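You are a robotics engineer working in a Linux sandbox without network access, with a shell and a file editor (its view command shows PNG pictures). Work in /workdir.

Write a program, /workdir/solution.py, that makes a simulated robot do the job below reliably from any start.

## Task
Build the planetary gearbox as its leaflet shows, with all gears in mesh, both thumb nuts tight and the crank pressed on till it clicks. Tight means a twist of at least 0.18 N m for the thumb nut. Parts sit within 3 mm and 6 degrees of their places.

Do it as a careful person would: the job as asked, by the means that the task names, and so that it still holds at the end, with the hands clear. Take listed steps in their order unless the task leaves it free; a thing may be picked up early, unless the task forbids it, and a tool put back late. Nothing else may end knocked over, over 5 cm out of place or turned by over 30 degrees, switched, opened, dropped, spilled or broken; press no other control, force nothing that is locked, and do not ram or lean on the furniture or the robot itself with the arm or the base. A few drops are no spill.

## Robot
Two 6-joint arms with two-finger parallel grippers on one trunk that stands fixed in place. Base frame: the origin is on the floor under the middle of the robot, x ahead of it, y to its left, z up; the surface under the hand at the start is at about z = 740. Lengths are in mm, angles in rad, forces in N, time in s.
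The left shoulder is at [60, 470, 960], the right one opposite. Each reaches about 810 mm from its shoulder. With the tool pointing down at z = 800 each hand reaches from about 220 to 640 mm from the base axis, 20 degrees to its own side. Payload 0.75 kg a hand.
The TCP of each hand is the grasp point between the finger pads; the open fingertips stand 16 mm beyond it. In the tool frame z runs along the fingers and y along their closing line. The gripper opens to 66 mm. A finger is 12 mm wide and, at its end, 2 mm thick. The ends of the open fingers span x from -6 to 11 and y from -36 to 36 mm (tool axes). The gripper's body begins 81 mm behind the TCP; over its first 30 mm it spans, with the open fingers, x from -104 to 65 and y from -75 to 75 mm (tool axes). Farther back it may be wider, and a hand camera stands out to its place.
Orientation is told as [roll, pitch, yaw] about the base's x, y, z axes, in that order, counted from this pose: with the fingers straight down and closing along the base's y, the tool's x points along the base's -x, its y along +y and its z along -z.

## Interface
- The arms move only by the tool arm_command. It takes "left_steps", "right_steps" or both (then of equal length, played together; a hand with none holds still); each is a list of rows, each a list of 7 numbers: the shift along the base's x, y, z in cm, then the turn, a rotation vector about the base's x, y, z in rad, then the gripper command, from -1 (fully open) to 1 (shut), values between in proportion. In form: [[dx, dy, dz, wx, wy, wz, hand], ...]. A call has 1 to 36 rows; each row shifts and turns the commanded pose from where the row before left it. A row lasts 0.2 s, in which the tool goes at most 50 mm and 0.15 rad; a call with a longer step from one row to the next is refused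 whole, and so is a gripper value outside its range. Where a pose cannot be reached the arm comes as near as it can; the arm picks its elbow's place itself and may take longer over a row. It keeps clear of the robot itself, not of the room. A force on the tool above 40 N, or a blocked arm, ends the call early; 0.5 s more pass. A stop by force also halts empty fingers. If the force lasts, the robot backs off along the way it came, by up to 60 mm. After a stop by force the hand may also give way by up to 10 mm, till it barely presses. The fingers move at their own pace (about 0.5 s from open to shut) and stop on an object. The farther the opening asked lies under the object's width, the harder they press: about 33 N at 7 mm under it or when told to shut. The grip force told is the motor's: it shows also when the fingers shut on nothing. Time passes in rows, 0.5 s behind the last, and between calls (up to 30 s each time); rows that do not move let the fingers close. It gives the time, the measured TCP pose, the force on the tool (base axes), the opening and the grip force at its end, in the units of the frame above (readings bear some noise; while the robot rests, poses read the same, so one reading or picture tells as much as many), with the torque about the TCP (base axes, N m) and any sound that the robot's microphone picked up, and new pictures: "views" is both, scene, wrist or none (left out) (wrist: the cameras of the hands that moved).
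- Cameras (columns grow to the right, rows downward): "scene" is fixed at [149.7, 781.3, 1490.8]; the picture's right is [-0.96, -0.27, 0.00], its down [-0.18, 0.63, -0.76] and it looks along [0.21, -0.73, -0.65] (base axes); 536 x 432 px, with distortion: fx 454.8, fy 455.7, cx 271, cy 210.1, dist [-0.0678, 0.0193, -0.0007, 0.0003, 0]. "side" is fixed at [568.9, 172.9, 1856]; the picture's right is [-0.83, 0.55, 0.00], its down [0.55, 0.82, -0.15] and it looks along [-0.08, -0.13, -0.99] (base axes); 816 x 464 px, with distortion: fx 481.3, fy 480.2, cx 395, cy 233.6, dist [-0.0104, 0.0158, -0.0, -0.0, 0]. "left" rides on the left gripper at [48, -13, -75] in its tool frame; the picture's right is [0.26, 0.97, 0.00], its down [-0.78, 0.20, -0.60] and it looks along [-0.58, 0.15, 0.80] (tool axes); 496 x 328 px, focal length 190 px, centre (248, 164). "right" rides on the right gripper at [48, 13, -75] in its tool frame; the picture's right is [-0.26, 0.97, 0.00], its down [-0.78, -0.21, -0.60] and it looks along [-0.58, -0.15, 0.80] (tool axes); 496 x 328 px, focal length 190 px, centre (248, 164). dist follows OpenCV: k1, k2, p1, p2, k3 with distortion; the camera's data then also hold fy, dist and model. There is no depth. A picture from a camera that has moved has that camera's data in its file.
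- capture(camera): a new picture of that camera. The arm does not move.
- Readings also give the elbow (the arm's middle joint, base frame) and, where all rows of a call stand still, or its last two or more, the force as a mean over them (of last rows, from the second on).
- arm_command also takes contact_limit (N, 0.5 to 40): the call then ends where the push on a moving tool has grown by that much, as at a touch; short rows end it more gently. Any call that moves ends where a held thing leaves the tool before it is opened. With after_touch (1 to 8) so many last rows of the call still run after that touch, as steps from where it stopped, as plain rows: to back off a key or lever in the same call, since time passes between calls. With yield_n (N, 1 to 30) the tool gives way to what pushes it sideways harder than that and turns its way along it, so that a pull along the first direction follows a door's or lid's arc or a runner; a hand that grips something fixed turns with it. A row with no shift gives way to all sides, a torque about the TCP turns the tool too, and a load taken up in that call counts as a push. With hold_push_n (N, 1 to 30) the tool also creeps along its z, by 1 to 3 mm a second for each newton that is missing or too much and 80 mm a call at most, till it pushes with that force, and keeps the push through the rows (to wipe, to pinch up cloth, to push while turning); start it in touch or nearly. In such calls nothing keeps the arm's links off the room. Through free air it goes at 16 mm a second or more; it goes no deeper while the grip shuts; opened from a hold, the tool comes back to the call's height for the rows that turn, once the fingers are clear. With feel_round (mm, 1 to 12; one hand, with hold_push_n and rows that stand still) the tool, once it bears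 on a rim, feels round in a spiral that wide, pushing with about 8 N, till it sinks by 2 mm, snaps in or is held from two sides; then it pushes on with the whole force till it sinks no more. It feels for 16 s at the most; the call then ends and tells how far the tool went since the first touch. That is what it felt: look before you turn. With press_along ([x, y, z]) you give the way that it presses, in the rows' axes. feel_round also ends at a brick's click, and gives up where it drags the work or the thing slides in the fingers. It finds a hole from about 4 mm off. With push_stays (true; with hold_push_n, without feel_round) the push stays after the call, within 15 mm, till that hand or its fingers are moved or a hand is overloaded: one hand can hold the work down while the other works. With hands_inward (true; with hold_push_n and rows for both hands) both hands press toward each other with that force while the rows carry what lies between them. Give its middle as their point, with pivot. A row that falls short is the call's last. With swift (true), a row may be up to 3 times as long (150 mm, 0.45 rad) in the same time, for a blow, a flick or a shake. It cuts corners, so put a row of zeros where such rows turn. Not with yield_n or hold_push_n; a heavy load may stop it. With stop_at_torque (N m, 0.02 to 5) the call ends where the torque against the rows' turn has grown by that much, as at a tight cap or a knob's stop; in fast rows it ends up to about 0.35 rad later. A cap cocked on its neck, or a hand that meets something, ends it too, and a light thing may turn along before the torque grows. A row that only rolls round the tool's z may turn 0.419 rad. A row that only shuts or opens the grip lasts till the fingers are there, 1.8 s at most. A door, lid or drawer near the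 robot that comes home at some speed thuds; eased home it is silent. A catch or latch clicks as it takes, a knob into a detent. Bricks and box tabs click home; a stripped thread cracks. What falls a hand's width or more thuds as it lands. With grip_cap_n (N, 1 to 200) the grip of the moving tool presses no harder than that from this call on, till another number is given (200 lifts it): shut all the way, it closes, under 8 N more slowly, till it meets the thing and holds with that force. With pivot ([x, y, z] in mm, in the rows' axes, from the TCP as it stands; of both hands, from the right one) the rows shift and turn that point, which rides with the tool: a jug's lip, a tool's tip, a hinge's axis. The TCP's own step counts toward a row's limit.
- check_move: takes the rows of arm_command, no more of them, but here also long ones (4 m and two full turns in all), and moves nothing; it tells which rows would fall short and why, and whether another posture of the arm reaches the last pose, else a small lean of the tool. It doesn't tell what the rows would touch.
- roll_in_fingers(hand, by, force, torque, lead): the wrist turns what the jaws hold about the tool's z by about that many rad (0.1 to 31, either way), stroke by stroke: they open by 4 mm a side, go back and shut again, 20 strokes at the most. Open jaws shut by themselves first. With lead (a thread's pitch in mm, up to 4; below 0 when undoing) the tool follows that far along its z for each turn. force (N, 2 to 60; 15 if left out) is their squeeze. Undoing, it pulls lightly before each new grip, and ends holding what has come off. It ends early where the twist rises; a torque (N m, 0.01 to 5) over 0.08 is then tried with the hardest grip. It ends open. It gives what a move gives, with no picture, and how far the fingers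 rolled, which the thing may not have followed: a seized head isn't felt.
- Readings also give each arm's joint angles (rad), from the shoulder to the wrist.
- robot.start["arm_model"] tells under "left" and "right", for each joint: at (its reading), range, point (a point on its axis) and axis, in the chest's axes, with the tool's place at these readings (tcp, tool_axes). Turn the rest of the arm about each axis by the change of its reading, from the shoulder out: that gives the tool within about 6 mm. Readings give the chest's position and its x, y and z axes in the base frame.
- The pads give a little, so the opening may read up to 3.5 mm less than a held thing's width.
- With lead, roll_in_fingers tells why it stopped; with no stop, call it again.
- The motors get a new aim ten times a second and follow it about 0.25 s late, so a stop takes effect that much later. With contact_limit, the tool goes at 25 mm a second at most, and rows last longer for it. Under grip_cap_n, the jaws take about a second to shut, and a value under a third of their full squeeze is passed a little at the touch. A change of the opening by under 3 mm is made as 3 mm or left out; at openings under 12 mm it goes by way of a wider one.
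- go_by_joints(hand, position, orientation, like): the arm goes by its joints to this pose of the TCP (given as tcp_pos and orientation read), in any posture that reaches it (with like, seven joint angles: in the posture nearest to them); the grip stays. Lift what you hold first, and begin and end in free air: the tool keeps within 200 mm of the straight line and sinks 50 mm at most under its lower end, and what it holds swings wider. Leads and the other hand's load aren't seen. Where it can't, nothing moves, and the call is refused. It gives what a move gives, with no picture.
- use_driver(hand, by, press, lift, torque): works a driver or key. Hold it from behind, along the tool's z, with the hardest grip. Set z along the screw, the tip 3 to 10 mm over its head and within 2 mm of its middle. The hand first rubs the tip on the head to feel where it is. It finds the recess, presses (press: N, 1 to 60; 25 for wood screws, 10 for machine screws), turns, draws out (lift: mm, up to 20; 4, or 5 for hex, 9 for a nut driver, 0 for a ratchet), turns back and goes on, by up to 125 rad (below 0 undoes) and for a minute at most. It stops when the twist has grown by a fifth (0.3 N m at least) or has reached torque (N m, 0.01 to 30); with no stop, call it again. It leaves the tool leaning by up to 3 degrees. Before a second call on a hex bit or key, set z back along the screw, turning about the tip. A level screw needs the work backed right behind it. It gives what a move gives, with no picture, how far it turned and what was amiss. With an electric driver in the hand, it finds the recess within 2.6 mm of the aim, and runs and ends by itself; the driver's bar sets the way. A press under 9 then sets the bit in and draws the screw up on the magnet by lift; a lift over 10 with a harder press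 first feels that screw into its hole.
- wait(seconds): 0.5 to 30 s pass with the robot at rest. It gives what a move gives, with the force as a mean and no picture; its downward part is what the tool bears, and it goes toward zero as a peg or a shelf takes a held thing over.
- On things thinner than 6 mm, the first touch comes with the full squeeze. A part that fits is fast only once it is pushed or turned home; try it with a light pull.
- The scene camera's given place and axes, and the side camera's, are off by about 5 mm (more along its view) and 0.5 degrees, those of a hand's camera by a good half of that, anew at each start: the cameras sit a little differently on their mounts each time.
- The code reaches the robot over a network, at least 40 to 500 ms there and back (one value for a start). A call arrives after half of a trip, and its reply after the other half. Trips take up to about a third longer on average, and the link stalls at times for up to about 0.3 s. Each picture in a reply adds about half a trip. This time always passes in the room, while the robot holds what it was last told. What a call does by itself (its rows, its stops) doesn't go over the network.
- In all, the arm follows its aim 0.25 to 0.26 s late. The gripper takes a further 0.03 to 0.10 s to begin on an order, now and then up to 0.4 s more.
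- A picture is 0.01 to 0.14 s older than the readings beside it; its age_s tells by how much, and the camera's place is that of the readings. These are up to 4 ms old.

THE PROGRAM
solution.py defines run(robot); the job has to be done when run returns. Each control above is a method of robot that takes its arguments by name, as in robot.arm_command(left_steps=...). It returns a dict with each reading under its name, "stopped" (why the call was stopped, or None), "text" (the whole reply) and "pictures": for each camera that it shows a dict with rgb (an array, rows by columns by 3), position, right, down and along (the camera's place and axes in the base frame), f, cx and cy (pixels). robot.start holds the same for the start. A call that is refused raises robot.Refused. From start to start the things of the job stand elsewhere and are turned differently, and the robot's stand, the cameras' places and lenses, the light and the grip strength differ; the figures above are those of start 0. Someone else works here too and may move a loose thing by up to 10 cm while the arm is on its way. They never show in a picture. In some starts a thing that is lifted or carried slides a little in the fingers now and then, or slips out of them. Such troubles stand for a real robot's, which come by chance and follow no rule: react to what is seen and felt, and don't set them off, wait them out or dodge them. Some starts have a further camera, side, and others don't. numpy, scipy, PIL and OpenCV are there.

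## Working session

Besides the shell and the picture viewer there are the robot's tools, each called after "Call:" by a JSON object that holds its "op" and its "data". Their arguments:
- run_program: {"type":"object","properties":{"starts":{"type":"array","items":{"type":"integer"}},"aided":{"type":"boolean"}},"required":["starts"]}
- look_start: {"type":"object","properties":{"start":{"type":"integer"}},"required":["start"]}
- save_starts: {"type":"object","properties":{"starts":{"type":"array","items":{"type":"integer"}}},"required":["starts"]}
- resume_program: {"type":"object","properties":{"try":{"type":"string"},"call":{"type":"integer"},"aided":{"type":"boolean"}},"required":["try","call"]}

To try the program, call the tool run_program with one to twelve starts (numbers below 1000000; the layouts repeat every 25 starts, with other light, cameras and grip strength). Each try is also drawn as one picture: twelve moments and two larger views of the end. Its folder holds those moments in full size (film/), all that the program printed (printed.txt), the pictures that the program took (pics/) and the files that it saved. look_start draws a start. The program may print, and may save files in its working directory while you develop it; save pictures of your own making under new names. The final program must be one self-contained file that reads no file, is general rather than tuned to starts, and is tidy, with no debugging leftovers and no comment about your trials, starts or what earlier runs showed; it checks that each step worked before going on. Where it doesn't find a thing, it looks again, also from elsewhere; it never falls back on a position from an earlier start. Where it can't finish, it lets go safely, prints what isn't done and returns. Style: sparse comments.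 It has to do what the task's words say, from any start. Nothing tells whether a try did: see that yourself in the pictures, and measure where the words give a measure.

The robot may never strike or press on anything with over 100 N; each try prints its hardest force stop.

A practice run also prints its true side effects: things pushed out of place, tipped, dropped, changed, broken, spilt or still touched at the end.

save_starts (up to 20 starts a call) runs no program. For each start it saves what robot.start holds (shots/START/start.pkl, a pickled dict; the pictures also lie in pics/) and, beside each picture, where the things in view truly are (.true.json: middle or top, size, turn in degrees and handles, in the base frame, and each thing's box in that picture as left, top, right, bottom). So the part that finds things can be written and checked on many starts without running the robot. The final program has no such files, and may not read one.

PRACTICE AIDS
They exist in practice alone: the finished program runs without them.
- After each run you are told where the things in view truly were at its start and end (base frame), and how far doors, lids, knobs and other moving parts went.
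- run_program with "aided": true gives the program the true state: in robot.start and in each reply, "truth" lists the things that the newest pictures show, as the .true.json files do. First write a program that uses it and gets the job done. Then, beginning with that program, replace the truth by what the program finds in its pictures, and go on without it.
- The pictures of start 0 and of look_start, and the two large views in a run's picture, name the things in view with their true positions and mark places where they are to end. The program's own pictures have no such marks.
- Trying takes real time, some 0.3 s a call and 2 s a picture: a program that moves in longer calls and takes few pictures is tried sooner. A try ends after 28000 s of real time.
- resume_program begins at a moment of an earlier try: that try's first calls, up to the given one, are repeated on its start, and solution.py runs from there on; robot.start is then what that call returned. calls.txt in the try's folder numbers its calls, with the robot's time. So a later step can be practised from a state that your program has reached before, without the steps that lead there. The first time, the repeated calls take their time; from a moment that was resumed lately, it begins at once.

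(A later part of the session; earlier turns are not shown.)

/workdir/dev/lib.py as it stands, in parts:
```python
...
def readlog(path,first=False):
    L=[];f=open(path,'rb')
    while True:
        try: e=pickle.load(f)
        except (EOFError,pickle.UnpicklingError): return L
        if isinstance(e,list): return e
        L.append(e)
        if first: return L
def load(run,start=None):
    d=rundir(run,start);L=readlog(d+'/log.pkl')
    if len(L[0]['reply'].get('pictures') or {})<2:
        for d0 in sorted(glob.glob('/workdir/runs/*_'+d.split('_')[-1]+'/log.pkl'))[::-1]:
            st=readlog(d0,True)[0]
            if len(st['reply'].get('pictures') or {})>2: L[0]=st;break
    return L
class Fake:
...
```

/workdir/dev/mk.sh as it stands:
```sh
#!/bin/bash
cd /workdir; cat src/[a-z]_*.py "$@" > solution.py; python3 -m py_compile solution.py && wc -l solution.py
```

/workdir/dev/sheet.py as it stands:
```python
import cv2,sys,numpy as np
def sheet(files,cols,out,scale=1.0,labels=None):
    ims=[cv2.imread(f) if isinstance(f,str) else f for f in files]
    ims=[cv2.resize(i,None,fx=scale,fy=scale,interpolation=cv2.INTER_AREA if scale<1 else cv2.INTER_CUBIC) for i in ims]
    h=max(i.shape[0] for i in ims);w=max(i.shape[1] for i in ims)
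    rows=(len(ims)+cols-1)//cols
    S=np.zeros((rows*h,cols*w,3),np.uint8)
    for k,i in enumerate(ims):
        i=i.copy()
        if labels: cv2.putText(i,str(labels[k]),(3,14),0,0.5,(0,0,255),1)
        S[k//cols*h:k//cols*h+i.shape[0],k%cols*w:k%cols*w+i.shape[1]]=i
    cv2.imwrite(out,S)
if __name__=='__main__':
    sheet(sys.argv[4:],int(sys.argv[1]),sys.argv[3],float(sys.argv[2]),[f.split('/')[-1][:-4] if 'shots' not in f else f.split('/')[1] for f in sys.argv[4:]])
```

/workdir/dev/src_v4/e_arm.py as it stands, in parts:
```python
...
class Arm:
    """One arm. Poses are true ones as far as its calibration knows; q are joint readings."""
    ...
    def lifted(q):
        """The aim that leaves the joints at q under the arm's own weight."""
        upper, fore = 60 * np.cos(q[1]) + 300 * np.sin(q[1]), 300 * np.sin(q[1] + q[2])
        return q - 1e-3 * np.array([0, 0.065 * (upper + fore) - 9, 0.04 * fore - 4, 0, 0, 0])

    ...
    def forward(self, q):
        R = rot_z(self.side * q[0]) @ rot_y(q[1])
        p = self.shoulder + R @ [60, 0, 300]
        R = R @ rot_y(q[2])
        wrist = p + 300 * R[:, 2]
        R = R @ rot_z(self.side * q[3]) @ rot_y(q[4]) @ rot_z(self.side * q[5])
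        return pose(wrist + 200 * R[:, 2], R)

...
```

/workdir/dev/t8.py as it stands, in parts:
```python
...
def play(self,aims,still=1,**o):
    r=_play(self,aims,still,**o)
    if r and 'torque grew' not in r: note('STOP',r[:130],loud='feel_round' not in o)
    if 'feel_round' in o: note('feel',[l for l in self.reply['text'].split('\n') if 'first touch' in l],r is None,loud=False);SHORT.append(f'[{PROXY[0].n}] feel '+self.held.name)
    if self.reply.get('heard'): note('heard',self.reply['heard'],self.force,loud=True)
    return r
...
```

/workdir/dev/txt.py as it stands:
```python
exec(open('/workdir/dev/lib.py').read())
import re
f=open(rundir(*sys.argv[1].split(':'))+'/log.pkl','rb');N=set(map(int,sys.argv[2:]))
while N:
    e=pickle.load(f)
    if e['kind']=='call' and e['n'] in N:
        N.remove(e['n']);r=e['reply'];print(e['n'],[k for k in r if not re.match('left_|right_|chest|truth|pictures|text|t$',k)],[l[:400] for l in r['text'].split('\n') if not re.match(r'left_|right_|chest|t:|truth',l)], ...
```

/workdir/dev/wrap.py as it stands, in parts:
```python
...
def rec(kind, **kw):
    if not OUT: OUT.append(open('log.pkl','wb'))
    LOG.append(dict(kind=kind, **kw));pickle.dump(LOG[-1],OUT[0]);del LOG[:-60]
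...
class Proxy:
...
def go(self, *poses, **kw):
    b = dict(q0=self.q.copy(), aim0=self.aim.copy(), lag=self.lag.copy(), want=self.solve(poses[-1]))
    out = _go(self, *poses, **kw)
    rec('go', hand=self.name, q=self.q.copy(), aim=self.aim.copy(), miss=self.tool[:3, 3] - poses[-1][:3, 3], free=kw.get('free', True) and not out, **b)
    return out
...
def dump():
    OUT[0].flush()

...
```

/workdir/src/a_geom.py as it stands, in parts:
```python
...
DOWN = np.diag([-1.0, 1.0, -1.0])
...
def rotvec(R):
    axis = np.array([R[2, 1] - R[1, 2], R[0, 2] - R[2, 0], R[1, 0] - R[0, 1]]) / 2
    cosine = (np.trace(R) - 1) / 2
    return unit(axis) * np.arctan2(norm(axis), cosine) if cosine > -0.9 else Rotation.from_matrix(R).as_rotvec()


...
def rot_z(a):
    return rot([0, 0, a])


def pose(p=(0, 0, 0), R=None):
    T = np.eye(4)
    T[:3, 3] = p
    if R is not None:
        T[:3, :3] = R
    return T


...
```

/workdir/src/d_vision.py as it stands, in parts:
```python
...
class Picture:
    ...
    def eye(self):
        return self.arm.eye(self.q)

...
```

```bash
cd /workdir && cat > dev/hy.py <<'E'
exec(open('/workdir/dev/lib.py').read())
np.set_printoptions(precision=1)
L=load(*sys.argv[1].split(':'));a,b=int(sys.argv[2]),int(sys.argv[3]);n=0
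for e in L:
    if e['kind']=='call': n=e['n']
    if a<=n<=b and e['kind']=='go':
        lf=Arm.lifted
        print(n,' | '.join('%5.1f %5.1f %5.1f [%5.1f]'%tuple(1e3*x for x in (e['want'][j]-e['q0'][j],e['aim'][j]-e['aim0'][j],e['q'][j]-e['q0'][j],lf(e['q'])[j]-e['aim'][j])) for j in (0,1,2,4)),e['miss'])
E
python3 dev/hy.py 35:11 300 321; python3 dev/hy.py 35:24 305 326
```

```text
300   0.1  -3.9   0.8 [  3.2] |  66.8  63.3  68.9 [ -7.1] |   6.3   5.3  -2.0 [  0.8] | -67.0 -69.3 -63.1 [  2.4] [0.8 0.5 1.2]
302  -1.2  -4.6   0.1 [  7.9] |   2.1   5.0   0.1 [-11.9] |  26.6  32.5  24.0 [ -7.6] | -29.3 -28.0 -31.7 [ -1.3] [0.8 1.1 1.9]
303  -1.3  -0.6  -0.0 [  8.4] |   1.9   0.9   4.7 [ -8.2] |   2.6   1.2   5.5 [ -3.3] |   2.4   4.3   5.6 [  0.0] [-1.6 -1.1 -2.4]
304  -1.2  -0.6  -0.8 [  8.2] |  -2.7 -26.0  -2.2 [ 15.6] |  -2.9 -11.2   1.9 [  9.9] |  -3.2  -3.8 -12.1 [ -8.2] [ 0.6  0.2 -1.8]
305  -0.4  -0.2  -0.2 [  8.2] |  -0.5  -0.2  -3.6 [ 12.3] |  -4.9  -2.2 -13.5 [ -1.5] |   8.9   4.9  12.3 [ -0.8] [0.7 1.7 4.4]
306  -0.3   5.9   0.5 [  2.8] |   3.1  25.5   2.6 [-10.6] |   8.6  12.8   7.2 [ -7.1] |  -3.4  -2.7  -1.0 [  1.0] [ 0.  -0.1  0.7]
308  -1.3  -6.5  -0.6 [  8.8] |  -5.6 -30.0  -0.7 [ 18.8] |  13.2  12.4  16.0 [ -3.5] | -11.3  -9.9 -14.3 [ -3.4] [-0.3 -0.8 -3.7]
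309  -0.7  -0.3  -0.3 [  8.8] |  -4.9  -2.2  -1.4 [ 19.6] |  -2.8  -9.8  -3.0 [  3.3] |   3.0   2.9   8.0 [  1.8] [-0.6 -1.3 -2. ]
310  -0.4   6.0   0.3 [  3.1] |  -3.5  -1.6   0.4 [ 21.6] |   0.3   4.4  -2.6 [ -3.6] |  -5.0  -3.2   2.1 [  7.1] [-0.7 -1.1 -1.5]
311  -0.7  -6.1  -0.4 [  8.8] |  -4.0  -1.8   0.1 [ 23.5] |   2.8   4.3  -1.2 [ -9.1] |  -7.2  -3.2  -5.2 [  5.2] [-1.1  0.6 -1.2]
312  -0.3   6.0   0.3 [  3.1] |  -4.1  -1.8  -2.5 [ 22.8] |   4.0   1.8   0.1 [-10.8] |  -2.0  -0.9  -6.2 [ -0.1] [1.2 1.1 0.2]
313  -0.6  -6.2  -0.2 [  9.1] |  -1.6  -0.7 -11.2 [ 12.4] |   3.9   1.8  21.5 [  9.0] |   4.2   4.7  -8.6 [-13.4] [-0.4 -0.2  0.4]
315  -0.8  -0.6  -0.2 [  9.4] |  13.0  33.9   6.3 [-15.3] | -23.9 -20.3 -17.4 [ 11.9] |  15.8   8.7  12.0 [-10.1] [-0.2  0.3  2. ]
316  -0.6  -0.3  -0.1 [  9.6] |   6.7   3.0   0.7 [-17.6] |  -6.5  -2.9   0.2 [ 15.0] |   3.7   1.7   1.0 [-10.8] [-0.3 -0.1  1.5]
317  -0.5  -0.2  -0.2 [  9.6] |   6.0   2.7  12.6 [ -7.7] |  -6.7  -3.0 -13.6 [  4.3] |   2.7   1.0   8.9 [ -2.9] [-0.6 -0.3 -1.8]
318  -0.3   6.3  -0.6 [  2.8] |  -6.6 -30.8  -8.9 [ 14.2] |   7.0  10.8   9.4 [  3.0] |  -6.2  -8.4 -12.1 [ -6.6] [0.5 0.8 0.6]
319   0.3   0.0   0.4 [  3.1] |   2.3  28.3  -0.8 [-14.9] |  -2.5  -8.1   1.2 [ 12.4] |   6.0   6.9   5.9 [ -7.6] [-0.4 -0.3  0.8]
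320  -0.1  -0.1   0.5 [  3.7] |  10.7   9.0  13.5 [-10.4] |   5.7  15.7   2.5 [ -0.8] | -16.9 -21.1 -15.1 [ -1.6] [-0.4  0.2 -0.7]
321  -0.6  -6.4   0.1 [ 10.2] |   7.3  10.1   1.9 [-18.7] |  12.5   9.3   6.1 [ -4.0] | -21.2 -19.4 -13.4 [  4.4] [0.1 1.  5.1]
305   0.2  -4.5   0.0 [  1.1] |  -7.8 -25.7  -1.2 [ 24.8] |   1.4  -2.4   1.7 [ -9.0] |   6.3   7.8  13.6 [  7.0] [-0.7  2.1 -3.5]
306   0.2   0.0   0.0 [  1.1] |  -6.6  -2.9  -2.8 [ 25.0] |  -0.3  -5.0  -2.1 [ -6.0] |  -7.4  -5.1 -10.8 [  1.3] [-0.4 -1.2 -1.5]
308  -1.3  -7.0   0.2 [  8.3] |   3.5  33.7   5.2 [ -3.4] |  16.5  19.7  16.5 [ -9.2] | -20.9 -23.1 -27.3 [ -2.9] [ 0.3 -1.1 -0.9]
309  -1.5  -0.7  -0.1 [  8.9] |  -1.8 -28.4  -0.4 [ 24.7] |  -0.0  -4.9  -1.2 [ -5.5] |   6.4   3.7   9.7 [  3.1] [-0.4  0.2 -0.4]
310  -1.5  -0.7  -0.2 [  9.3] |  -1.4  -0.6  -0.8 [ 24.5] |   1.2   4.9   0.0 [-10.4] |  -3.2  -2.7  -2.9 [  2.9] [-0.  -0.3 -0. ]
312  -0.1   6.6   0.1 [  2.8] |  -0.2  14.2  -0.5 [  9.8] |   0.8   0.1  -0.1 [-10.6] |  -0.9  -0.7   3.3 [  6.9] [-0.7  0.2  0.4]
313  -0.2   0.0  -0.4 [  2.4] |   0.3   0.0  -0.4 [  9.4] |   0.9   0.4   0.2 [-10.8] |  -4.2  -1.9  -7.8 [  0.9] [ 0.3 -1.   0.5]
314   0.2   0.0   0.6 [  3.0] |   0.7  14.1   4.0 [ -0.7] |   0.7   0.3  -0.1 [-11.2] |   3.6   3.5   8.4 [  5.9] [-0.5  0.9 -1.5]
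315  -0.4   0.0  -0.7 [  2.3] |  -3.3 -28.8  -5.7 [ 22.4] |   0.8   0.4   0.7 [-10.9] |  -4.8  -3.3  -5.7 [  3.5] [-0.1 -0.6  1.2]
316   0.3   0.0   0.2 [  2.5] |   2.4  27.8   1.6 [ -3.8] |   0.1  -5.3  -4.4 [-10.0] |   0.9   1.9  10.1 [ 11.6] [-0.6  0.1  1.6]
317   0.1   0.0  -0.3 [  2.2] |   0.8   0.4   0.4 [ -3.8] |   4.5   5.4   1.2 [-14.2] |  -9.2  -4.6  -8.7 [  7.5] [ 0.2 -1.   1.1]
319   1.8   7.4   1.3 [ -3.9] |  -0.9 -28.1   0.5 [ 24.8] |   6.4   4.6   0.5 [-18.3] |  -2.8  -2.6  -5.7 [  4.4] [ 2.  -1.3  1. ]
320   0.5   0.2   1.0 [ -3.1] |  -1.3  -0.6  -0.6 [ 24.8] |   5.9   2.7  -0.0 [-20.9] |   2.9   2.6   1.2 [  3.0] [ 1.  -1.7  1.3]
321  -0.5 -12.3  -2.7 [  6.4] |  -0.8  -0.3  -0.1 [ 25.0] |   5.9   2.7   5.7 [-17.9] |   1.7   0.7   3.1 [  5.4] [ 0.5  0.7 -0.3]
322   2.2  12.5   3.4 [ -2.7] |  -0.6  -0.3   0.6 [ 25.9] |   0.2  -7.2  -9.3 [-20.0] |  -1.4  -2.3   9.6 [ 17.3] [-0.2 -0.7  2. ]
323  -1.2 -11.7  -0.8 [  8.3] |  -1.3  -0.5  -2.6 [ 23.8] |   9.5   7.3   3.9 [-23.3] | -11.1  -5.0 -13.8 [  8.5] [ 1.1 -2.   2.3]
324  -0.4  -0.2  -1.3 [  7.2] |   8.6  35.6  11.3 [ -0.5] |  12.7   9.7   5.6 [-27.4] | -11.7 -13.2 -11.3 [ 10.3] [ 1.6 -1.1  0.6]
325   0.8  11.3   1.4 [ -2.7] |   7.1   9.7   6.0 [ -4.2] |  15.6   8.6   6.7 [-29.2] | -18.6 -18.2 -13.5 [ 15.1] [ 1.5 -1.2  3. ]
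326  -0.5 -11.3  -0.5 [  8.1] |   7.9   6.8   3.5 [ -7.5] |  14.2   5.4   5.9 [-28.6] | -17.3 -12.2 -13.0 [ 14.2] [ 1.4 -1.7  4.6]
```

```bash
cd /workdir && cat > dev/hy2.py <<'E'
exec(open('/workdir/dev/lib.py').read())
np.set_printoptions(precision=1)
L=load(*sys.argv[1].split(':'));a,b=int(sys.argv[2]),int(sys.argv[3]);n=0
for e in L:
    if e['kind']=='call': n=e['n'];r=e['reply']
    if a<=n<=b and e['kind']=='go':
        h=e['hand'];J=np.array(r[h+'_joint angles'])[[0,1,3,4,5,6]]
        print(n,'J',(1e3*J).round().astype(int),'q-J',1e3*(e['q']-J),'J-aim',1e3*(Arm.lifted(J)-e['aim']),r[h+'_orientation'])
E
python3 dev/hy2.py 35:11 300 321; python3 dev/hy2.py 35:24 305 326
```

```text
300 J [1089 1052  621  -73 1452 -318] q-J [ 0.1 -1.1  0.9 -0.8 -0.2  0.9] J-aim [ 3.2 -6.  -0.  -5.1  2.6  6.3] [-0.075, 0.007, 1.414]
302 J [1089 1052  644  -73 1421 -321] q-J [ 0.1 -1.   1.9 -0.7 -0.9  1.3] J-aim [  7.7 -11.   -9.5  -9.4  -0.4  15.7] [-0.077, 0.0, 1.419]
303 J [1089 1059  648  -68 1429 -332] q-J [ 0.1 -3.3  3.4 -0.5 -3.3  1.2] J-aim [ 8.3 -4.9 -6.6 -6.4  3.3  7.8] [-0.067, 0.014, 1.429]
304 J [1089 1058  649  -73 1415 -321] q-J [-0.7 -4.5  4.3  0.2 -1.3  0.8] J-aim [ 8.9 20.1  5.6 -5.8 -6.8  6.9] [-0.075, 0.003, 1.419]
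305 J [1089 1054  634  -70 1429 -332] q-J [-0.9 -4.1  5.8  1.1 -3.   1.2] J-aim [ 9.1 16.3 -7.3 -8.7  2.3  7.2] [-0.073, -0.002, 1.428]
306 J [1089 1056  644  -72 1426 -325] q-J [-0.4 -3.4  3.  -0.  -1.   0.2] J-aim [  3.2  -7.1 -10.1  -6.2   2.    5. ] [-0.073, 0.007, 1.423]
308 J [1089 1056  658  -68 1412 -325] q-J [-1.  -4.1  5.  -1.3 -1.3  1.3] J-aim [  9.7  22.9  -8.5 -10.   -2.1   3.4] [-0.07, 0.007, 1.422]
309 J [1087 1054  654  -68 1422 -325] q-J [ 0.7 -3.5  5.9 -0.3 -3.2  2.3] J-aim [  8.1  23.1  -2.6 -11.3   5.   10.4] [-0.068, 0.01, 1.42]
310 J [1087 1054  653  -68 1422 -325] q-J [ 1.  -3.1  4.4 -0.3 -1.1  2.5] J-aim [  2.1  24.6  -8.  -12.2   8.3  11. ] [-0.068, 0.01, 1.42]
311 J [1087 1054  653  -61 1417 -326] q-J [ 0.6 -2.9  3.2  0.1 -1.3 -0.6] J-aim [  8.2  26.4 -12.3  -6.    6.5  10.8] [-0.063, 0.002, 1.423]
312 J [1087 1049  656  -70 1408 -326] q-J [ 0.9 -0.4  0.3 -0.7  1.5  0.4] J-aim [  2.2  23.2 -11.1  -8.6  -1.6   2.7] [-0.075, -0.003, 1.424]
313 J [1087 1040  674  -66 1401 -326] q-J [ 0.7 -2.6  3.8 -0.1 -0.1  2.1] J-aim [  8.4  15.    5.2  -9.4 -13.4   2. ] [-0.07, -0.003, 1.422]
315 J [1087 1047  654  -66 1415 -325] q-J [ 0.5 -3.4  6.4 -0.3 -2.   0.1] J-aim [  9.  -12.    5.4  -7.8  -8.1  10.6] [-0.07, -0.002, 1.422]
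316 J [1087 1049  654  -66 1417 -325] q-J [ 0.4 -4.6  6.6 -1.  -3.   1.1] J-aim [  9.2 -13.    8.4  -7.8  -7.8   3.3] [-0.07, 0.0, 1.421]
317 J [1087 1058  648  -66 1421 -325] q-J [ 0.2 -1.  -1.   0.6  1.9  0.1] J-aim [ 9.5 -6.7  5.4 -9.2 -4.8 10.5] [-0.066, 0.007, 1.421]
318 J [1087 1049  656  -66 1410 -325] q-J [-0.4 -0.9  0.4  0.3  0.7  1.3] J-aim [ 3.2 15.1  2.6 -6.2 -7.4  3.3] [-0.07, -0.004, 1.42]
319 J [1087 1049  656  -66 1417 -325] q-J [-0.1 -1.8  1.6  0.3 -0.4  0.3] J-aim [  3.2 -13.2  10.7  -5.9  -7.2  10.3] [-0.068, 0.002, 1.421]
320 J [1087 1063  656  -66 1403 -325] q-J [ 0.4 -2.2  4.2 -0.2 -1.5  0.9] J-aim [ 3.2 -8.2 -4.9 -5.6 -0.1  7. ] [-0.068, 0.003, 1.422]
321 J [1087 1065  663  -66 1389 -325] q-J [ 0.6 -2.4  3.3 -0.5 -0.9  0.9] J-aim [  9.6 -16.3  -7.3  -7.    5.3  10.4] [-0.07, -0.002, 1.423]
305 J [1016  649 1241   28 1244 2103] q-J [ 0.8 -2.   1.1 -0.7  1.2  1.1] J-aim [  0.3  26.8 -10.1   0.4   5.8   0.9] [0.007, 0.026, 1.096]
306 J [1016  646 1239   35 1232 2098] q-J [ 0.8 -1.8  1.  -0.2  2.5 -0.2] J-aim [ 0.3 26.8 -7.1  3.3 -1.1  6.4] [-0.003, 0.04, 1.092]
308 J [1018  651 1255   30 1208 2101] q-J [-1.  -1.6  1.6 -2.2 -0.8  2.7] J-aim [  9.2  -1.9 -10.7   1.4  -2.1   0.2] [-0.011, 0.037, 1.096]
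309 J [1016  651 1253   30 1216 2101] q-J [ 1.  -1.9  2.3 -2.1  0.9  2.6] J-aim [ 7.9 26.6 -7.8 -1.3  2.2  8.8] [-0.004, 0.033, 1.096]
310 J [1016  651 1253   30 1215 2101] q-J [ 0.7 -2.7  2.4 -1.9 -1.   2.3] J-aim [  8.6  27.2 -12.7  -2.5   3.9  10.6] [-0.007, 0.035, 1.096]
312 J [1016  649 1253   31 1216 2100] q-J [ 0.8 -1.2  2.3 -1.2  1.3  0.9] J-aim [  2.   11.  -12.9   1.7   5.6   8.2] [-0.004, 0.035, 1.094]
313 J [1016  649 1253   31 1210 2100] q-J [ 0.4 -1.7  2.5 -1.3 -0.6  0.6] J-aim [  2.   11.  -13.3   3.1   1.5  -0.9] [-0.011, 0.039, 1.094]
314 J [1016  654 1253   28 1218 2100] q-J [ 1.  -2.6  2.3 -1.7 -0.2  2.2] J-aim [  2.    1.9 -13.6   1.    6.   -1.9] [-0.002, 0.03, 1.094]
315 J [1016  649 1253   31 1213 2103] q-J [ 0.3 -3.3  3.  -0.3 -0.8  1.1] J-aim [  2.   25.7 -13.9   0.3   4.3   0.9] [-0.009, 0.039, 1.098]
316 J [1016  649 1251   31 1220 2101] q-J [ 0.6 -1.8  0.6 -0.7  2.2  1.6] J-aim [  2.   -2.1 -10.6   3.9   9.4   8.1] [-0.003, 0.035, 1.096]
317 J [1016  649 1251   31 1213 2100] q-J [ 0.2 -1.4  1.8 -0.2  0.5  0. ] J-aim [  2.   -2.5 -16.    5.    7.    2.7] [-0.009, 0.039, 1.094]
319 J [1018  649 1251   21 1208 2105] q-J [-0.5 -0.9  2.3 -0.7 -0.2 -0.2] J-aim [ -3.4  25.6 -20.6  -0.4   4.6  -1.4] [-0.018, 0.033, 1.094]
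320 J [1018  649 1251   24 1210 2105] q-J [ 0.5 -1.5  2.3 -0.8 -1.   1.9] J-aim [ -3.6  26.2 -23.2  -1.9   4.   -2.7] [-0.016, 0.035, 1.096]
321 J [1016  649 1257   28 1211 2105] q-J [-0.3 -1.6  2.  -1.7  1.2  1.9] J-aim [  6.6  26.6 -19.9   1.5   4.2  -3. ] [-0.007, 0.033, 1.1]
322 J [1019  649 1250   24 1220 2108] q-J [ 0.2 -0.9 -0.3  0.3  1.8  3.2] J-aim [ -2.9  26.8 -19.7   0.7  15.5  -0.3] [-0.007, 0.031, 1.1]
323 J [1018  649 1250   26 1210 2108] q-J [ 0.4 -3.6  3.6 -2.2 -2.   2.7] J-aim [  7.9  27.4 -27.    1.4  10.5  10. ] [-0.018, 0.037, 1.1]
324 J [1016  658 1258   24 1194 2105] q-J [ 1.2 -1.3  1.3 -1.5  2.7  2.5] J-aim [  6.1   0.8 -28.6  -1.8   7.7   8.1] [-0.014, 0.033, 1.098]
325 J [1018  663 1265   21 1182 2108] q-J [ 0.5 -0.3  1.  -1.4  1.1  3.6] J-aim [ -3.2  -3.9 -30.2  -4.7  13.9   1.4] [-0.016, 0.031, 1.1]
326 J [1018  668 1271   23 1169 2103] q-J [ 0.1 -1.8  0.9 -0.5  1.1  2. ] J-aim [  8.1  -5.7 -29.5  -2.6  13.1   5.7] [-0.018, 0.035, 1.095]
```

```bash
cd /workdir && cat > dev/hy3.py <<'E'
exec(open('/workdir/dev/lib.py').read())
np.set_printoptions(precision=1)
L=load(*sys.argv[1].split(':'));a,b=int(sys.argv[2]),int(sys.argv[3]);n=0
arms={h:Arm(Fake(L[0]['reply']),h) for h in('left','right')}
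def tau(arm,q,r):
    T=arm.forward(q);W=np.r_[r[arm.name+'_ft_force'],r[arm.name+'_ft_torque']];out=[]
    for s in 1e-4*np.eye(6):
        U=arm.forward(q+s);out.append(np.r_[(U-T)[:3,3]/1e3,rotvec(U[:3,:3]@T[:3,:3].T)]@W/1e-4)
    return np.array(out)
for e in L:
    if e['kind']=='call': n=e['n'];r=e['reply']
    if a<=n<=b and e['kind']=='go':
        h=e['hand'];J=np.array(r[h+'_joint angles'])[[0,1,3,4,5,6]]
        t=tau(arms[h],J,r)
        print(n,'J-aim',' '.join('%6.1f'%x for x in 1e3*(Arm.lifted(J)-e['aim'])),' tau',' '.join('%6.2f'%x for x in t),' dJ',' '.join('%4.0f'%x for x in 1e3*(e['q']-e['q0'])))
E
python3 dev/hy3.py 35:11 300 321; python3 dev/hy3.py 35:24 305 326
```

```text
300 J-aim    3.2   -6.0   -0.0   -5.1    2.6    6.3  tau   0.07   2.09   3.29   0.14   2.72   0.01  dJ    1   69   -2   -6  -63    7
302 J-aim    7.7  -11.0   -9.5   -9.4   -0.4   15.7  tau   0.16  -1.25  -0.92   0.07  -0.31   0.06  dJ    0    0   24    0  -32   -3
303 J-aim    8.3   -4.9   -6.6   -6.4    3.3    7.8  tau  -0.08  -0.23   0.41  -0.04   0.65   0.08  dJ   -0    5    6    5    6  -11
304 J-aim    8.9   20.1    5.6   -5.8   -6.8    6.9  tau   0.38   0.69  -0.73   0.16  -1.31  -0.03  dJ   -1   -2    2   -4  -12   11
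305 J-aim    9.1   16.3   -7.3   -8.7    2.3    7.2  tau   0.07  -0.42  -1.76   0.01  -1.84   0.03  dJ   -0   -4  -13    4   12  -11
306 J-aim    3.2   -7.1  -10.1   -6.2    2.0    5.0  tau   0.30  -0.98  -0.31   0.11   0.25  -0.06  dJ    1    3    7   -3   -1    6
308 J-aim    9.7   22.9   -8.5  -10.0   -2.1    3.4  tau   0.14  -1.74  -3.18  -0.10  -2.76  -0.08  dJ   -1   -1   16    3  -14    1
309 J-aim    8.1   23.1   -2.6  -11.3    5.0   10.4  tau   0.35   1.91   1.32   0.19   0.40   0.09  dJ   -0   -1   -3    1    8    1
310 J-aim    2.1   24.6   -8.0  -12.2    8.3   11.0  tau  -0.36   1.56   0.92  -0.10   0.14  -0.01  dJ    0    0   -3    0    2    0
311 J-aim    8.2   26.4  -12.3   -6.0    6.5   10.8  tau   0.71   0.14  -1.21   0.20  -1.52   0.06  dJ   -0    0   -1    7   -5   -4
312 J-aim    2.2   23.2  -11.1   -8.6   -1.6    2.7  tau   0.17  -0.64  -2.74  -0.01  -2.84  -0.03  dJ    0   -2    0  -10   -6    1
313 J-aim    8.4   15.0    5.2   -9.4  -13.4    2.0  tau   0.57  -0.62  -2.64   0.07  -2.71  -0.04  dJ   -0  -11   21    5   -9    2
315 J-aim    9.0  -12.0    5.4   -7.8   -8.1   10.6  tau  -0.05   0.25   0.69   0.01   0.68  -0.03  dJ   -0    6  -17   -0   12   -1
316 J-aim    9.2  -13.0    8.4   -7.8   -7.8    3.3  tau  -0.12   0.05   1.11   0.01   1.26  -0.04  dJ   -0    1    0   -1    1    1
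317 J-aim    9.5   -6.7    5.4   -9.2   -4.8   10.5  tau  -0.05  -0.18   0.27  -0.06   0.46  -0.00  dJ   -0   13  -14    2    9   -1
318 J-aim    3.2   15.1    2.6   -6.2   -7.4    3.3  tau   0.31  -1.29  -3.19  -0.01  -3.00  -0.02  dJ   -1   -9    9   -0  -12    1
319 J-aim    3.2  -13.2   10.7   -5.9   -7.2   10.3  tau  -0.57   0.82   1.50  -0.12   1.31  -0.01  dJ    0   -1    1    0    6   -1
320 J-aim    3.2   -8.2   -4.9   -5.6   -0.1    7.0  tau   0.52   0.62   1.22   0.23   1.11   0.01  dJ    1   14    3   -0  -15    1
321 J-aim    9.6  -16.3   -7.3   -7.0    5.3   10.4  tau   0.49  -2.22   0.55   0.16   1.99   0.03  dJ    0    2    6   -0  -13    0
305 J-aim    0.3   26.8  -10.1    0.4    5.8    0.9  tau  -0.01   1.04  -0.01   0.07  -0.46   0.00  dJ    0   -1    2   -5   14    7
306 J-aim    0.3   26.8   -7.1    3.3   -1.1    6.4  tau   0.03   1.11  -0.34   0.02  -0.77   0.06  dJ    0   -3   -2    7  -11   -6
308 J-aim    9.2   -1.9  -10.7    1.4   -2.1    0.2  tau  -0.13  -0.55  -0.06  -0.07   0.21  -0.05  dJ    0    5   17   -7  -27    6
309 J-aim    7.9   26.6   -7.8   -1.3    2.2    8.8  tau   0.03   1.48   0.97  -0.03   0.23  -0.02  dJ   -0   -0   -1    0   10   -0
310 J-aim    8.6   27.2  -12.7   -2.5    3.9   10.6  tau   0.38   1.16   0.31   0.16  -0.19   0.06  dJ   -0   -1    0    0   -3   -0
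312 J-aim    2.0   11.0  -12.9    1.7    5.6    8.2  tau  -0.01   0.81   1.26  -0.01   0.65   0.06  dJ    0   -1   -0    2    3   -2
313 J-aim    2.0   11.0  -13.3    3.1    1.5   -0.9  tau   0.03   0.27  -0.05   0.01  -0.09  -0.01  dJ   -0   -0    0   -0   -8   -0
314 J-aim    2.0    1.9  -13.6    1.0    6.0   -1.9  tau   0.22   0.42   1.67   0.06   1.18  -0.07  dJ    1    4   -0   -3    8    2
315 J-aim    2.0   25.7  -13.9    0.3    4.3    0.9  tau   0.14   0.31  -1.42  -0.03  -1.21  -0.09  dJ   -1   -6    1    4   -6    2
316 J-aim    2.0   -2.1  -10.6    3.9    9.4    8.1  tau   0.38   0.55   1.68   0.23   1.18   0.09  dJ    0    2   -4   -0   10   -2
317 J-aim    2.0   -2.5  -16.0    5.0    7.0    2.7  tau  -0.19   0.14   0.35  -0.04   0.25  -0.02  dJ   -0    0    1    1   -9   -3
319 J-aim   -3.4   25.6  -20.6   -0.4    4.6   -1.4  tau   0.36   0.73  -0.76   0.16  -0.95  -0.02  dJ    1    0    1  -10   -6    5
320 J-aim   -3.6   26.2  -23.2   -1.9    4.0   -2.7  tau  -0.14   0.57  -0.53  -0.09  -0.71  -0.07  dJ    1   -1   -0    3    1    2
321 J-aim    6.6   26.6  -19.9    1.5    4.2   -3.0  tau   0.61   0.95   0.19   0.23  -0.27   0.01  dJ   -3   -0    6    3    3    0
322 J-aim   -2.9   26.8  -19.7    0.7   15.5   -0.3  tau  -0.42   1.99   1.69  -0.22   0.50  -0.07  dJ    3    1   -9   -2   10    4
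323 J-aim    7.9   27.4  -27.0    1.4   10.5   10.0  tau   0.31   0.41  -1.19   0.16  -1.10   0.06  dJ   -1   -3    4   -1  -14   -1
324 J-aim    6.1    0.8  -28.6   -1.8    7.7    8.1  tau   0.06  -1.70  -0.89  -0.02  -0.10   0.04  dJ   -1   11    6   -1  -11   -3
325 J-aim   -3.2   -3.9  -30.2   -4.7   13.9    1.4  tau   0.10  -2.39  -1.62  -0.13  -0.34   0.03  dJ    1    6    7   -3  -14    4
326 J-aim    8.1   -5.7  -29.5   -2.6   13.1    5.7  tau   0.33  -3.91  -1.94  -0.12   0.04  -0.01  dJ   -0    3    6    3  -13   -7
```

```bash
cd /workdir && cp -r src dev/src_v5 && cat > dev/t9.py <<'E'
def run(robot):
    robot=PROXY[0]=Proxy(robot);rec('start',reply=robot.start)
    arm=Arm(robot,'right');out=[]
    arm.go(pose([346,47,850],rot_z(1.4)@DOWN))
    for j in (0,1,2,4):
        for d in [2]*20+[-2]*30+[2]*10:
            arm.play([arm.aim+np.eye(6)[j]*d*1e-3])
            out.append((j,arm.aim.copy(),arm.q.copy(),np.array(arm.reply['right_joint angles'])[[0,1,3,4,5,6]],arm.reading[:3,3].copy()))
    pickle.dump(out,open('out.pkl','wb'));dump()
E
dev/mk.sh dev/wrap.py dev/t9.py
```

```text
1819 solution.py
```

Call:
{"op": "run_program", "data": {"starts": [11]}}

```text
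start 11: the program ran to its end; ended at 271 s after 241 calls; force stops 0; side effects: none; picture: runs/036_start11/film.png
truly, at the start (base frame, mm): gearbox base middle [554.0, 56.0, 786.0], turned 32.0 degrees; thrust bearing middle [430.0, -152.0, 744.0], turned -105.0 degrees; pulley carrier middle [568.0, -250.0, 755.0], turned 147.0 degrees; geared carrier middle [304.0, -303.0, 756.0], turned -87.0 degrees; ring gear middle [540.0, 322.0, 750.0], turned 71.0 degrees; ring gear middle [365.0, 288.0, 750.0], turned 72.0 degrees; planet gear middle [310.0, -94.0, 747.0], turned 106.0 degrees; planet gear middle [413.0, -386.0, 747.0], turned 69.0 degrees; planet gear middle [586.0, -141.0, 747.0], turned -120.0 degrees; planet gear middle [439.0, -81.0, 747.0], turned 100.0 degrees; planet gear middle [546.0, -337.0, 747.0], turned 11.0 degrees; planet gear middle [381.0, -231.0, 747.0], turned 23.0 degrees; sun gear middle [340.0, -158.0, 758.0], turned 89.0 degrees; bridge bar middle [339.0, 114.0, 744.0], turned -44.0 degrees; thumb nut middle [522.0, 175.0, 747.0], turned -81.0 degrees; thumb nut middle [378.0, 414.0, 747.0], turned -114.0 degrees
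truly, at the end (base frame, mm): gearbox base middle [554.0, 56.0, 786.0], turned 32.0 degrees; thrust bearing middle [430.0, -152.0, 744.0], turned -105.0 degrees; pulley carrier middle [568.0, -250.0, 755.0], turned 147.0 degrees; geared carrier middle [304.0, -303.0, 756.0], turned -87.0 degrees; ring gear middle [540.0, 322.0, 750.0], turned 71.0 degrees; ring gear middle [365.0, 288.0, 750.0], turned 72.0 degrees; planet gear middle [310.0, -94.0, 747.0], turned 106.0 degrees; planet gear middle [413.0, -386.0, 747.0], turned 69.0 degrees; planet gear middle [586.0, -141.0, 747.0], turned -120.0 degrees; planet gear middle [439.0, -81.0, 747.0], turned 100.0 degrees; planet gear middle [546.0, -337.0, 747.0], turned 11.0 degrees; planet gear middle [381.0, -231.0, 747.0], turned 23.0 degrees; sun gear middle [340.0, -158.0, 758.0], turned 89.0 degrees; bridge bar middle [339.0, 114.0, 744.0], turned -44.0 degrees; thumb nut middle [522.0, 175.0, 747.0], turned -81.0 degrees; thumb nut middle [378.0, 414.0, 747.0], turned -114.0 degrees
```

```bash
cd /workdir && python3 - <<'E'
import pickle,numpy as np,cv2
o=pickle.load(open('runs/036_start11/out.pkl','rb'))
im=np.full((900,1300,3),255,np.uint8);cols=[(0,0,0),(255,0,0),(0,160,0),(0,160,255),(0,0,255),(255,0,255)]
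for b,j in enumerate((0,1,2,4)):
    R=[r for r in o if r[0]==j];A=np.array([r[1] for r in R]);Q=np.array([r[2] for r in R]);J=np.array([r[3] for r in R])
    for c,X in enumerate((Q,J)):
        for k in range(6):
            y=(X[:,k]-X[0,k])*1e3
            pts=np.c_[c*650+10+np.arange(60)*10,b*225+140-y*2.6].astype(np.int32);cv2.polylines(im,[pts],False,cols[k],1,cv2.LINE_AA)
        pts=np.c_[c*650+10+np.arange(60)*10,b*225+140-(A[:,j]-A[0,j])*1e3*2.6].astype(np.int32);cv2.polylines(im,[pts],False,(170,170,170),1,cv2.LINE_AA)
cv2.imwrite('dev/v/a.png',im)
E
```

```text
(no output)
```

View /workdir/dev/v/a.png

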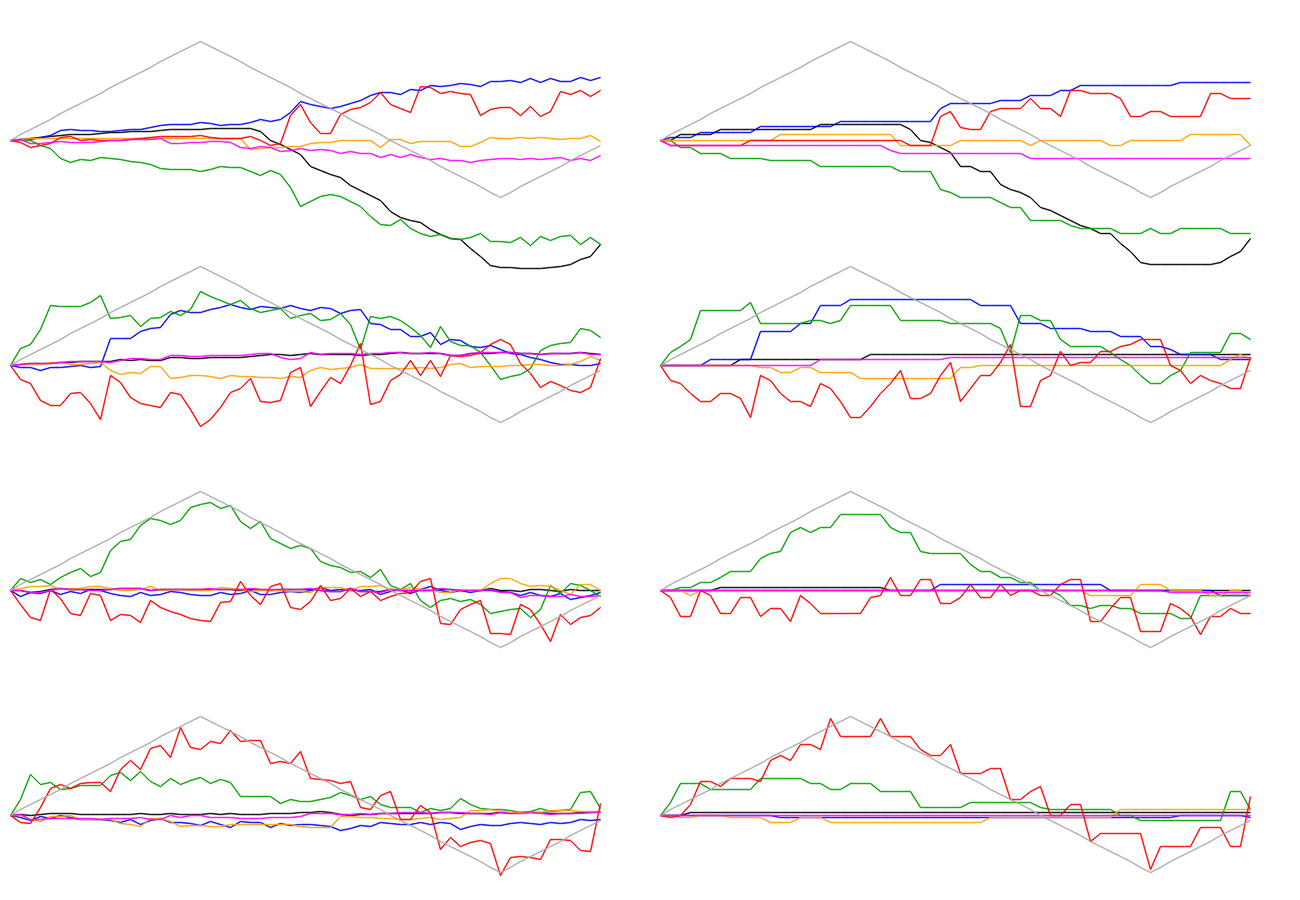

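```bash
cd /workdir && python3 dev/txt.py 36:11 1 2 10 70 | cut -c1-400; cat > dev/t9.py <<'E'
def run(robot):
    robot=PROXY[0]=Proxy(robot);rec('start',reply=robot.start)
    other=Arm(robot,'left');other.go(pose([300,450,940],DOWN))
    arm=Arm(robot,'right');out=[]
    for P in ([346,47,850],[380,-100,850]):
      arm.go(pose(P,rot_z(1.4)@DOWN))
      for j in (0,1,2,4):
        for d in [2]*20+[-2]*30+[2]*10:
            arm.play([arm.aim+np.eye(6)[j]*d*1e-3])
            out.append((j,arm.aim.copy(),arm.q.copy(),np.array(arm.reply['right_joint angles'])[[0,1,3,4,5,6]],arm.reading[:3,3].copy()))
    pickle.dump(out,open('out.pkl','wb'));dump()
E
dev/mk.sh dev/wrap.py dev/t9.py; cat > dev/pl.py <<'E'
import pickle,numpy as np,cv2,sys
o=pickle.load(open(sys.argv[1]+'/out.pkl','rb'))
im=np.full((900,1300,3),255,np.uint8);cols=[(0,0,0),(255,0,0),(0,160,0),(0,160,255),(0,0,255),(255,0,255)]
for c in range(2):
  for b,j in enumerate((0,1,2,4)):
    R=[r for r in o[c*240:c*240+240] if r[0]==j];A=np.array([r[1] for r in R]);X=np.array([r[3] for r in R])
    for k in range(6):
            y=(X[:,k]-X[0,k])*1e3
            pts=np.c_[c*650+10+np.arange(60)*10,b*225+140-y*2.6].astype(np.int32);cv2.polylines(im,[pts],False,cols[k],1,cv2.LINE_AA)
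    pts=np.c_[c*650+10+np.arange(60)*10,b*225+140-(A[:,j]-A[0,j])*1e3*2.6].astype(np.int32);cv2.polylines(im,[pts],False,(170,170,170),1,cv2.LINE_AA)
cv2.imwrite('dev/v/a.png',im)
E
```

```text
1 ['stopped', 'right hand out of reach, approached as far as the arm can', "right joints allow a turn about the tool's z of"] ['right hand out of reach, approached as far as the arm can: row 13 (row 13: the arm would meet the other arm; short by 21.0 mm and 0.105 rad)', "right joints allow a turn about the tool's z of: [3.142, -2.793]"] {'right_steps': 16} [[1.031, 0.852, 0.0, 0.855, 0.0, 1.445, -
2 ['stopped', "right joints allow a turn about the tool's z of"] ["right joints allow a turn about the tool's z of: [3.142, -2.793]"] {'right_steps': 2} [[1.031, 0.852, 0.0, 0.853, 0.0, 1.445, -0.164]]
10 ['stopped', "right joints allow a turn about the tool's z of"] ["right joints allow a turn about the tool's z of: [3.142, 0.0]"] {'right_steps': 2} [[1.035, 0.855, 0.0, 0.846, 0.0, 1.443, -0.166]]
70 ['stopped', "right joints allow a turn about the tool's z of"] ["right joints allow a turn about the tool's z of: [3.142, -2.793]"] {'right_steps': 2} [[0.995, 0.876, 0.0, 0.838, -0.002, 1.443, -0.171]]
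1821 solution.py
```

Call:
{"op": "run_program", "data": {"starts": [11]}}

```text
start 11: the program ran to its end; ended at 547 s after 483 calls; force stops 0; side effects: none; picture: runs/037_start11/film.png
truly, at the start (base frame, mm): gearbox base middle [554.0, 56.0, 786.0], turned 32.0 degrees; thrust bearing middle [430.0, -152.0, 744.0], turned -105.0 degrees; pulley carrier middle [568.0, -250.0, 755.0], turned 147.0 degrees; geared carrier middle [304.0, -303.0, 756.0], turned -87.0 degrees; ring gear middle [540.0, 322.0, 750.0], turned 71.0 degrees; ring gear middle [365.0, 288.0, 750.0], turned 72.0 degrees; planet gear middle [310.0, -94.0, 747.0], turned 106.0 degrees; planet gear middle [413.0, -386.0, 747.0], turned 69.0 degrees; planet gear middle [586.0, -141.0, 747.0], turned -120.0 degrees; planet gear middle [439.0, -81.0, 747.0], turned 100.0 degrees; planet gear middle [546.0, -337.0, 747.0], turned 11.0 degrees; planet gear middle [381.0, -231.0, 747.0], turned 23.0 degrees; sun gear middle [340.0, -158.0, 758.0], turned 89.0 degrees; bridge bar middle [339.0, 114.0, 744.0], turned -44.0 degrees; thumb nut middle [522.0, 175.0, 747.0], turned -81.0 degrees; thumb nut middle [378.0, 414.0, 747.0], turned -114.0 degrees
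truly, at the end (base frame, mm): gearbox base middle [554.0, 56.0, 786.0], turned 32.0 degrees; thrust bearing middle [430.0, -152.0, 744.0], turned -105.0 degrees; pulley carrier middle [568.0, -250.0, 755.0], turned 147.0 degrees; geared carrier middle [304.0, -303.0, 756.0], turned -87.0 degrees; ring gear middle [540.0, 322.0, 750.0], turned 71.0 degrees; ring gear middle [365.0, 288.0, 750.0], turned 72.0 degrees; planet gear middle [310.0, -94.0, 747.0], turned 106.0 degrees; planet gear middle [413.0, -386.0, 747.0], turned 69.0 degrees; planet gear middle [586.0, -141.0, 747.0], turned -120.0 degrees; planet gear middle [439.0, -81.0, 747.0], turned 100.0 degrees; planet gear middle [546.0, -337.0, 747.0], turned 11.0 degrees; planet gear middle [381.0, -231.0, 747.0], turned 23.0 degrees; sun gear middle [340.0, -158.0, 758.0], turned 89.0 degrees; bridge bar middle [339.0, 114.0, 744.0], turned -44.0 degrees; thumb nut middle [522.0, 175.0, 747.0], turned -81.0 degrees; thumb nut middle [378.0, 414.0, 747.0], turned -114.0 degrees
```

```bash
cd /workdir && python3 dev/pl.py runs/037_start11
```

```text
(no output)
```

View /workdir/dev/v/a.png

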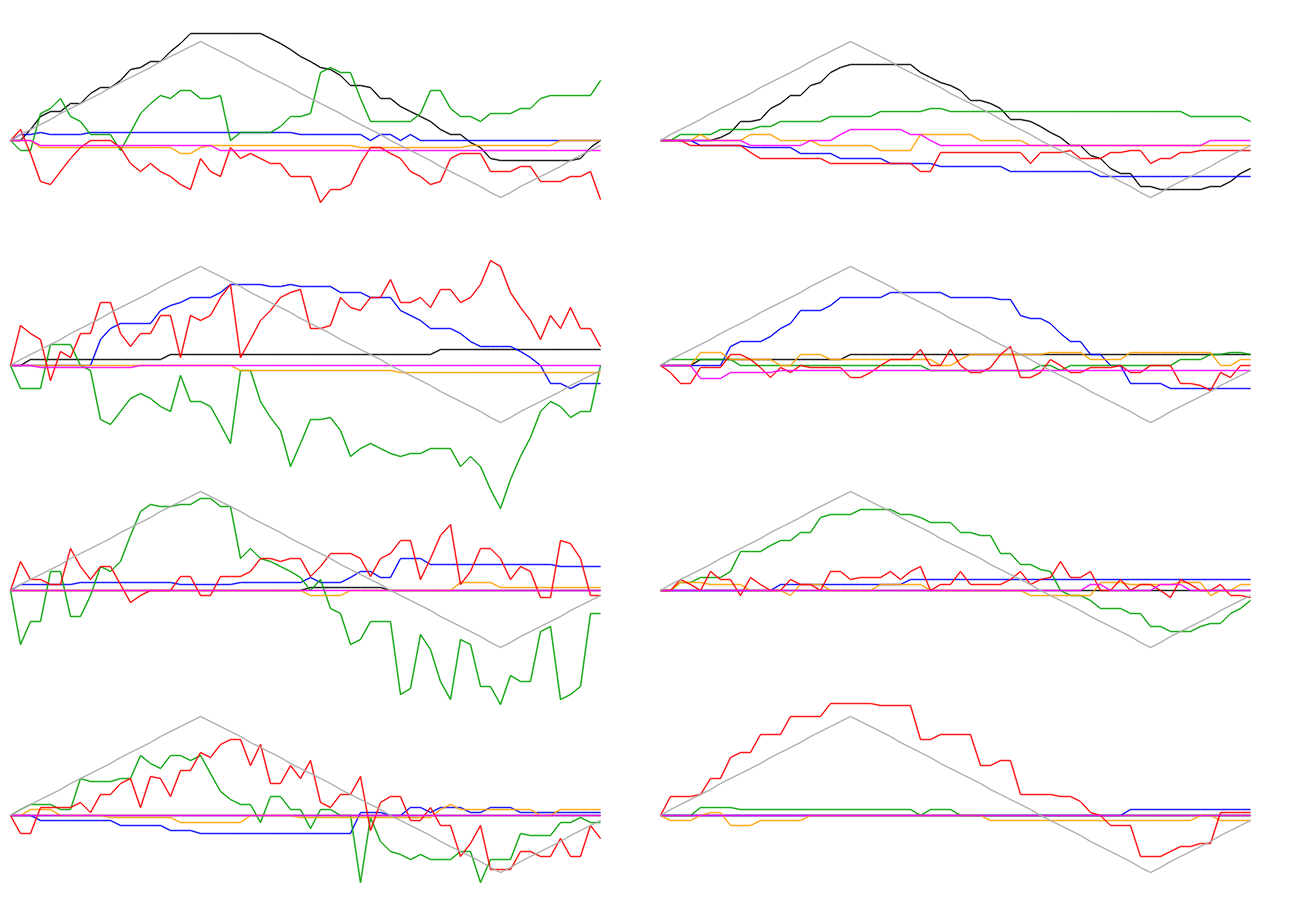

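```bash
cd /workdir && cat > dev/pl2.py <<'E'
exec(open('/workdir/dev/lib.py').read())
o=pickle.load(open(sys.argv[1]+'/out.pkl','rb'))
L=readlog(sys.argv[1]+'/log.pkl',True);arm=Arm(Fake(load(35,11)[0]['reply']),'right')
im=np.full((900,1300,3),255,np.uint8);cols=[(0,0,255),(0,160,0),(255,0,0),(150,150,255),(120,220,120),(255,180,150)]
for c in range(2):
  for b,j in enumerate((0,1,2,4)):
    R=[r for r in o[c*240:c*240+240] if r[0]==j];X=[]
    for r in R:
        A,Q=arm.forward(r[1]),arm.forward(r[2]);Z=rot_z(-r[2][0])
        X.append(np.r_[Z@(Q-A)[:3,3],200*Z@rotvec(Q[:3,:3]@A[:3,:3].T)])
    X=np.array(X);X-=X.mean(0)
    for k in (5,4,3,2,1,0):
            pts=np.c_[c*650+10+np.arange(60)*10,b*225+112-X[:,k]*14].astype(np.int32);cv2.polylines(im,[pts],False,cols[k],2 if k<3 else 1,cv2.LINE_AA)
cv2.imwrite('dev/v/a.png',im)
E
python3 dev/pl2.py runs/037_start11
```

```text
(no output)
```

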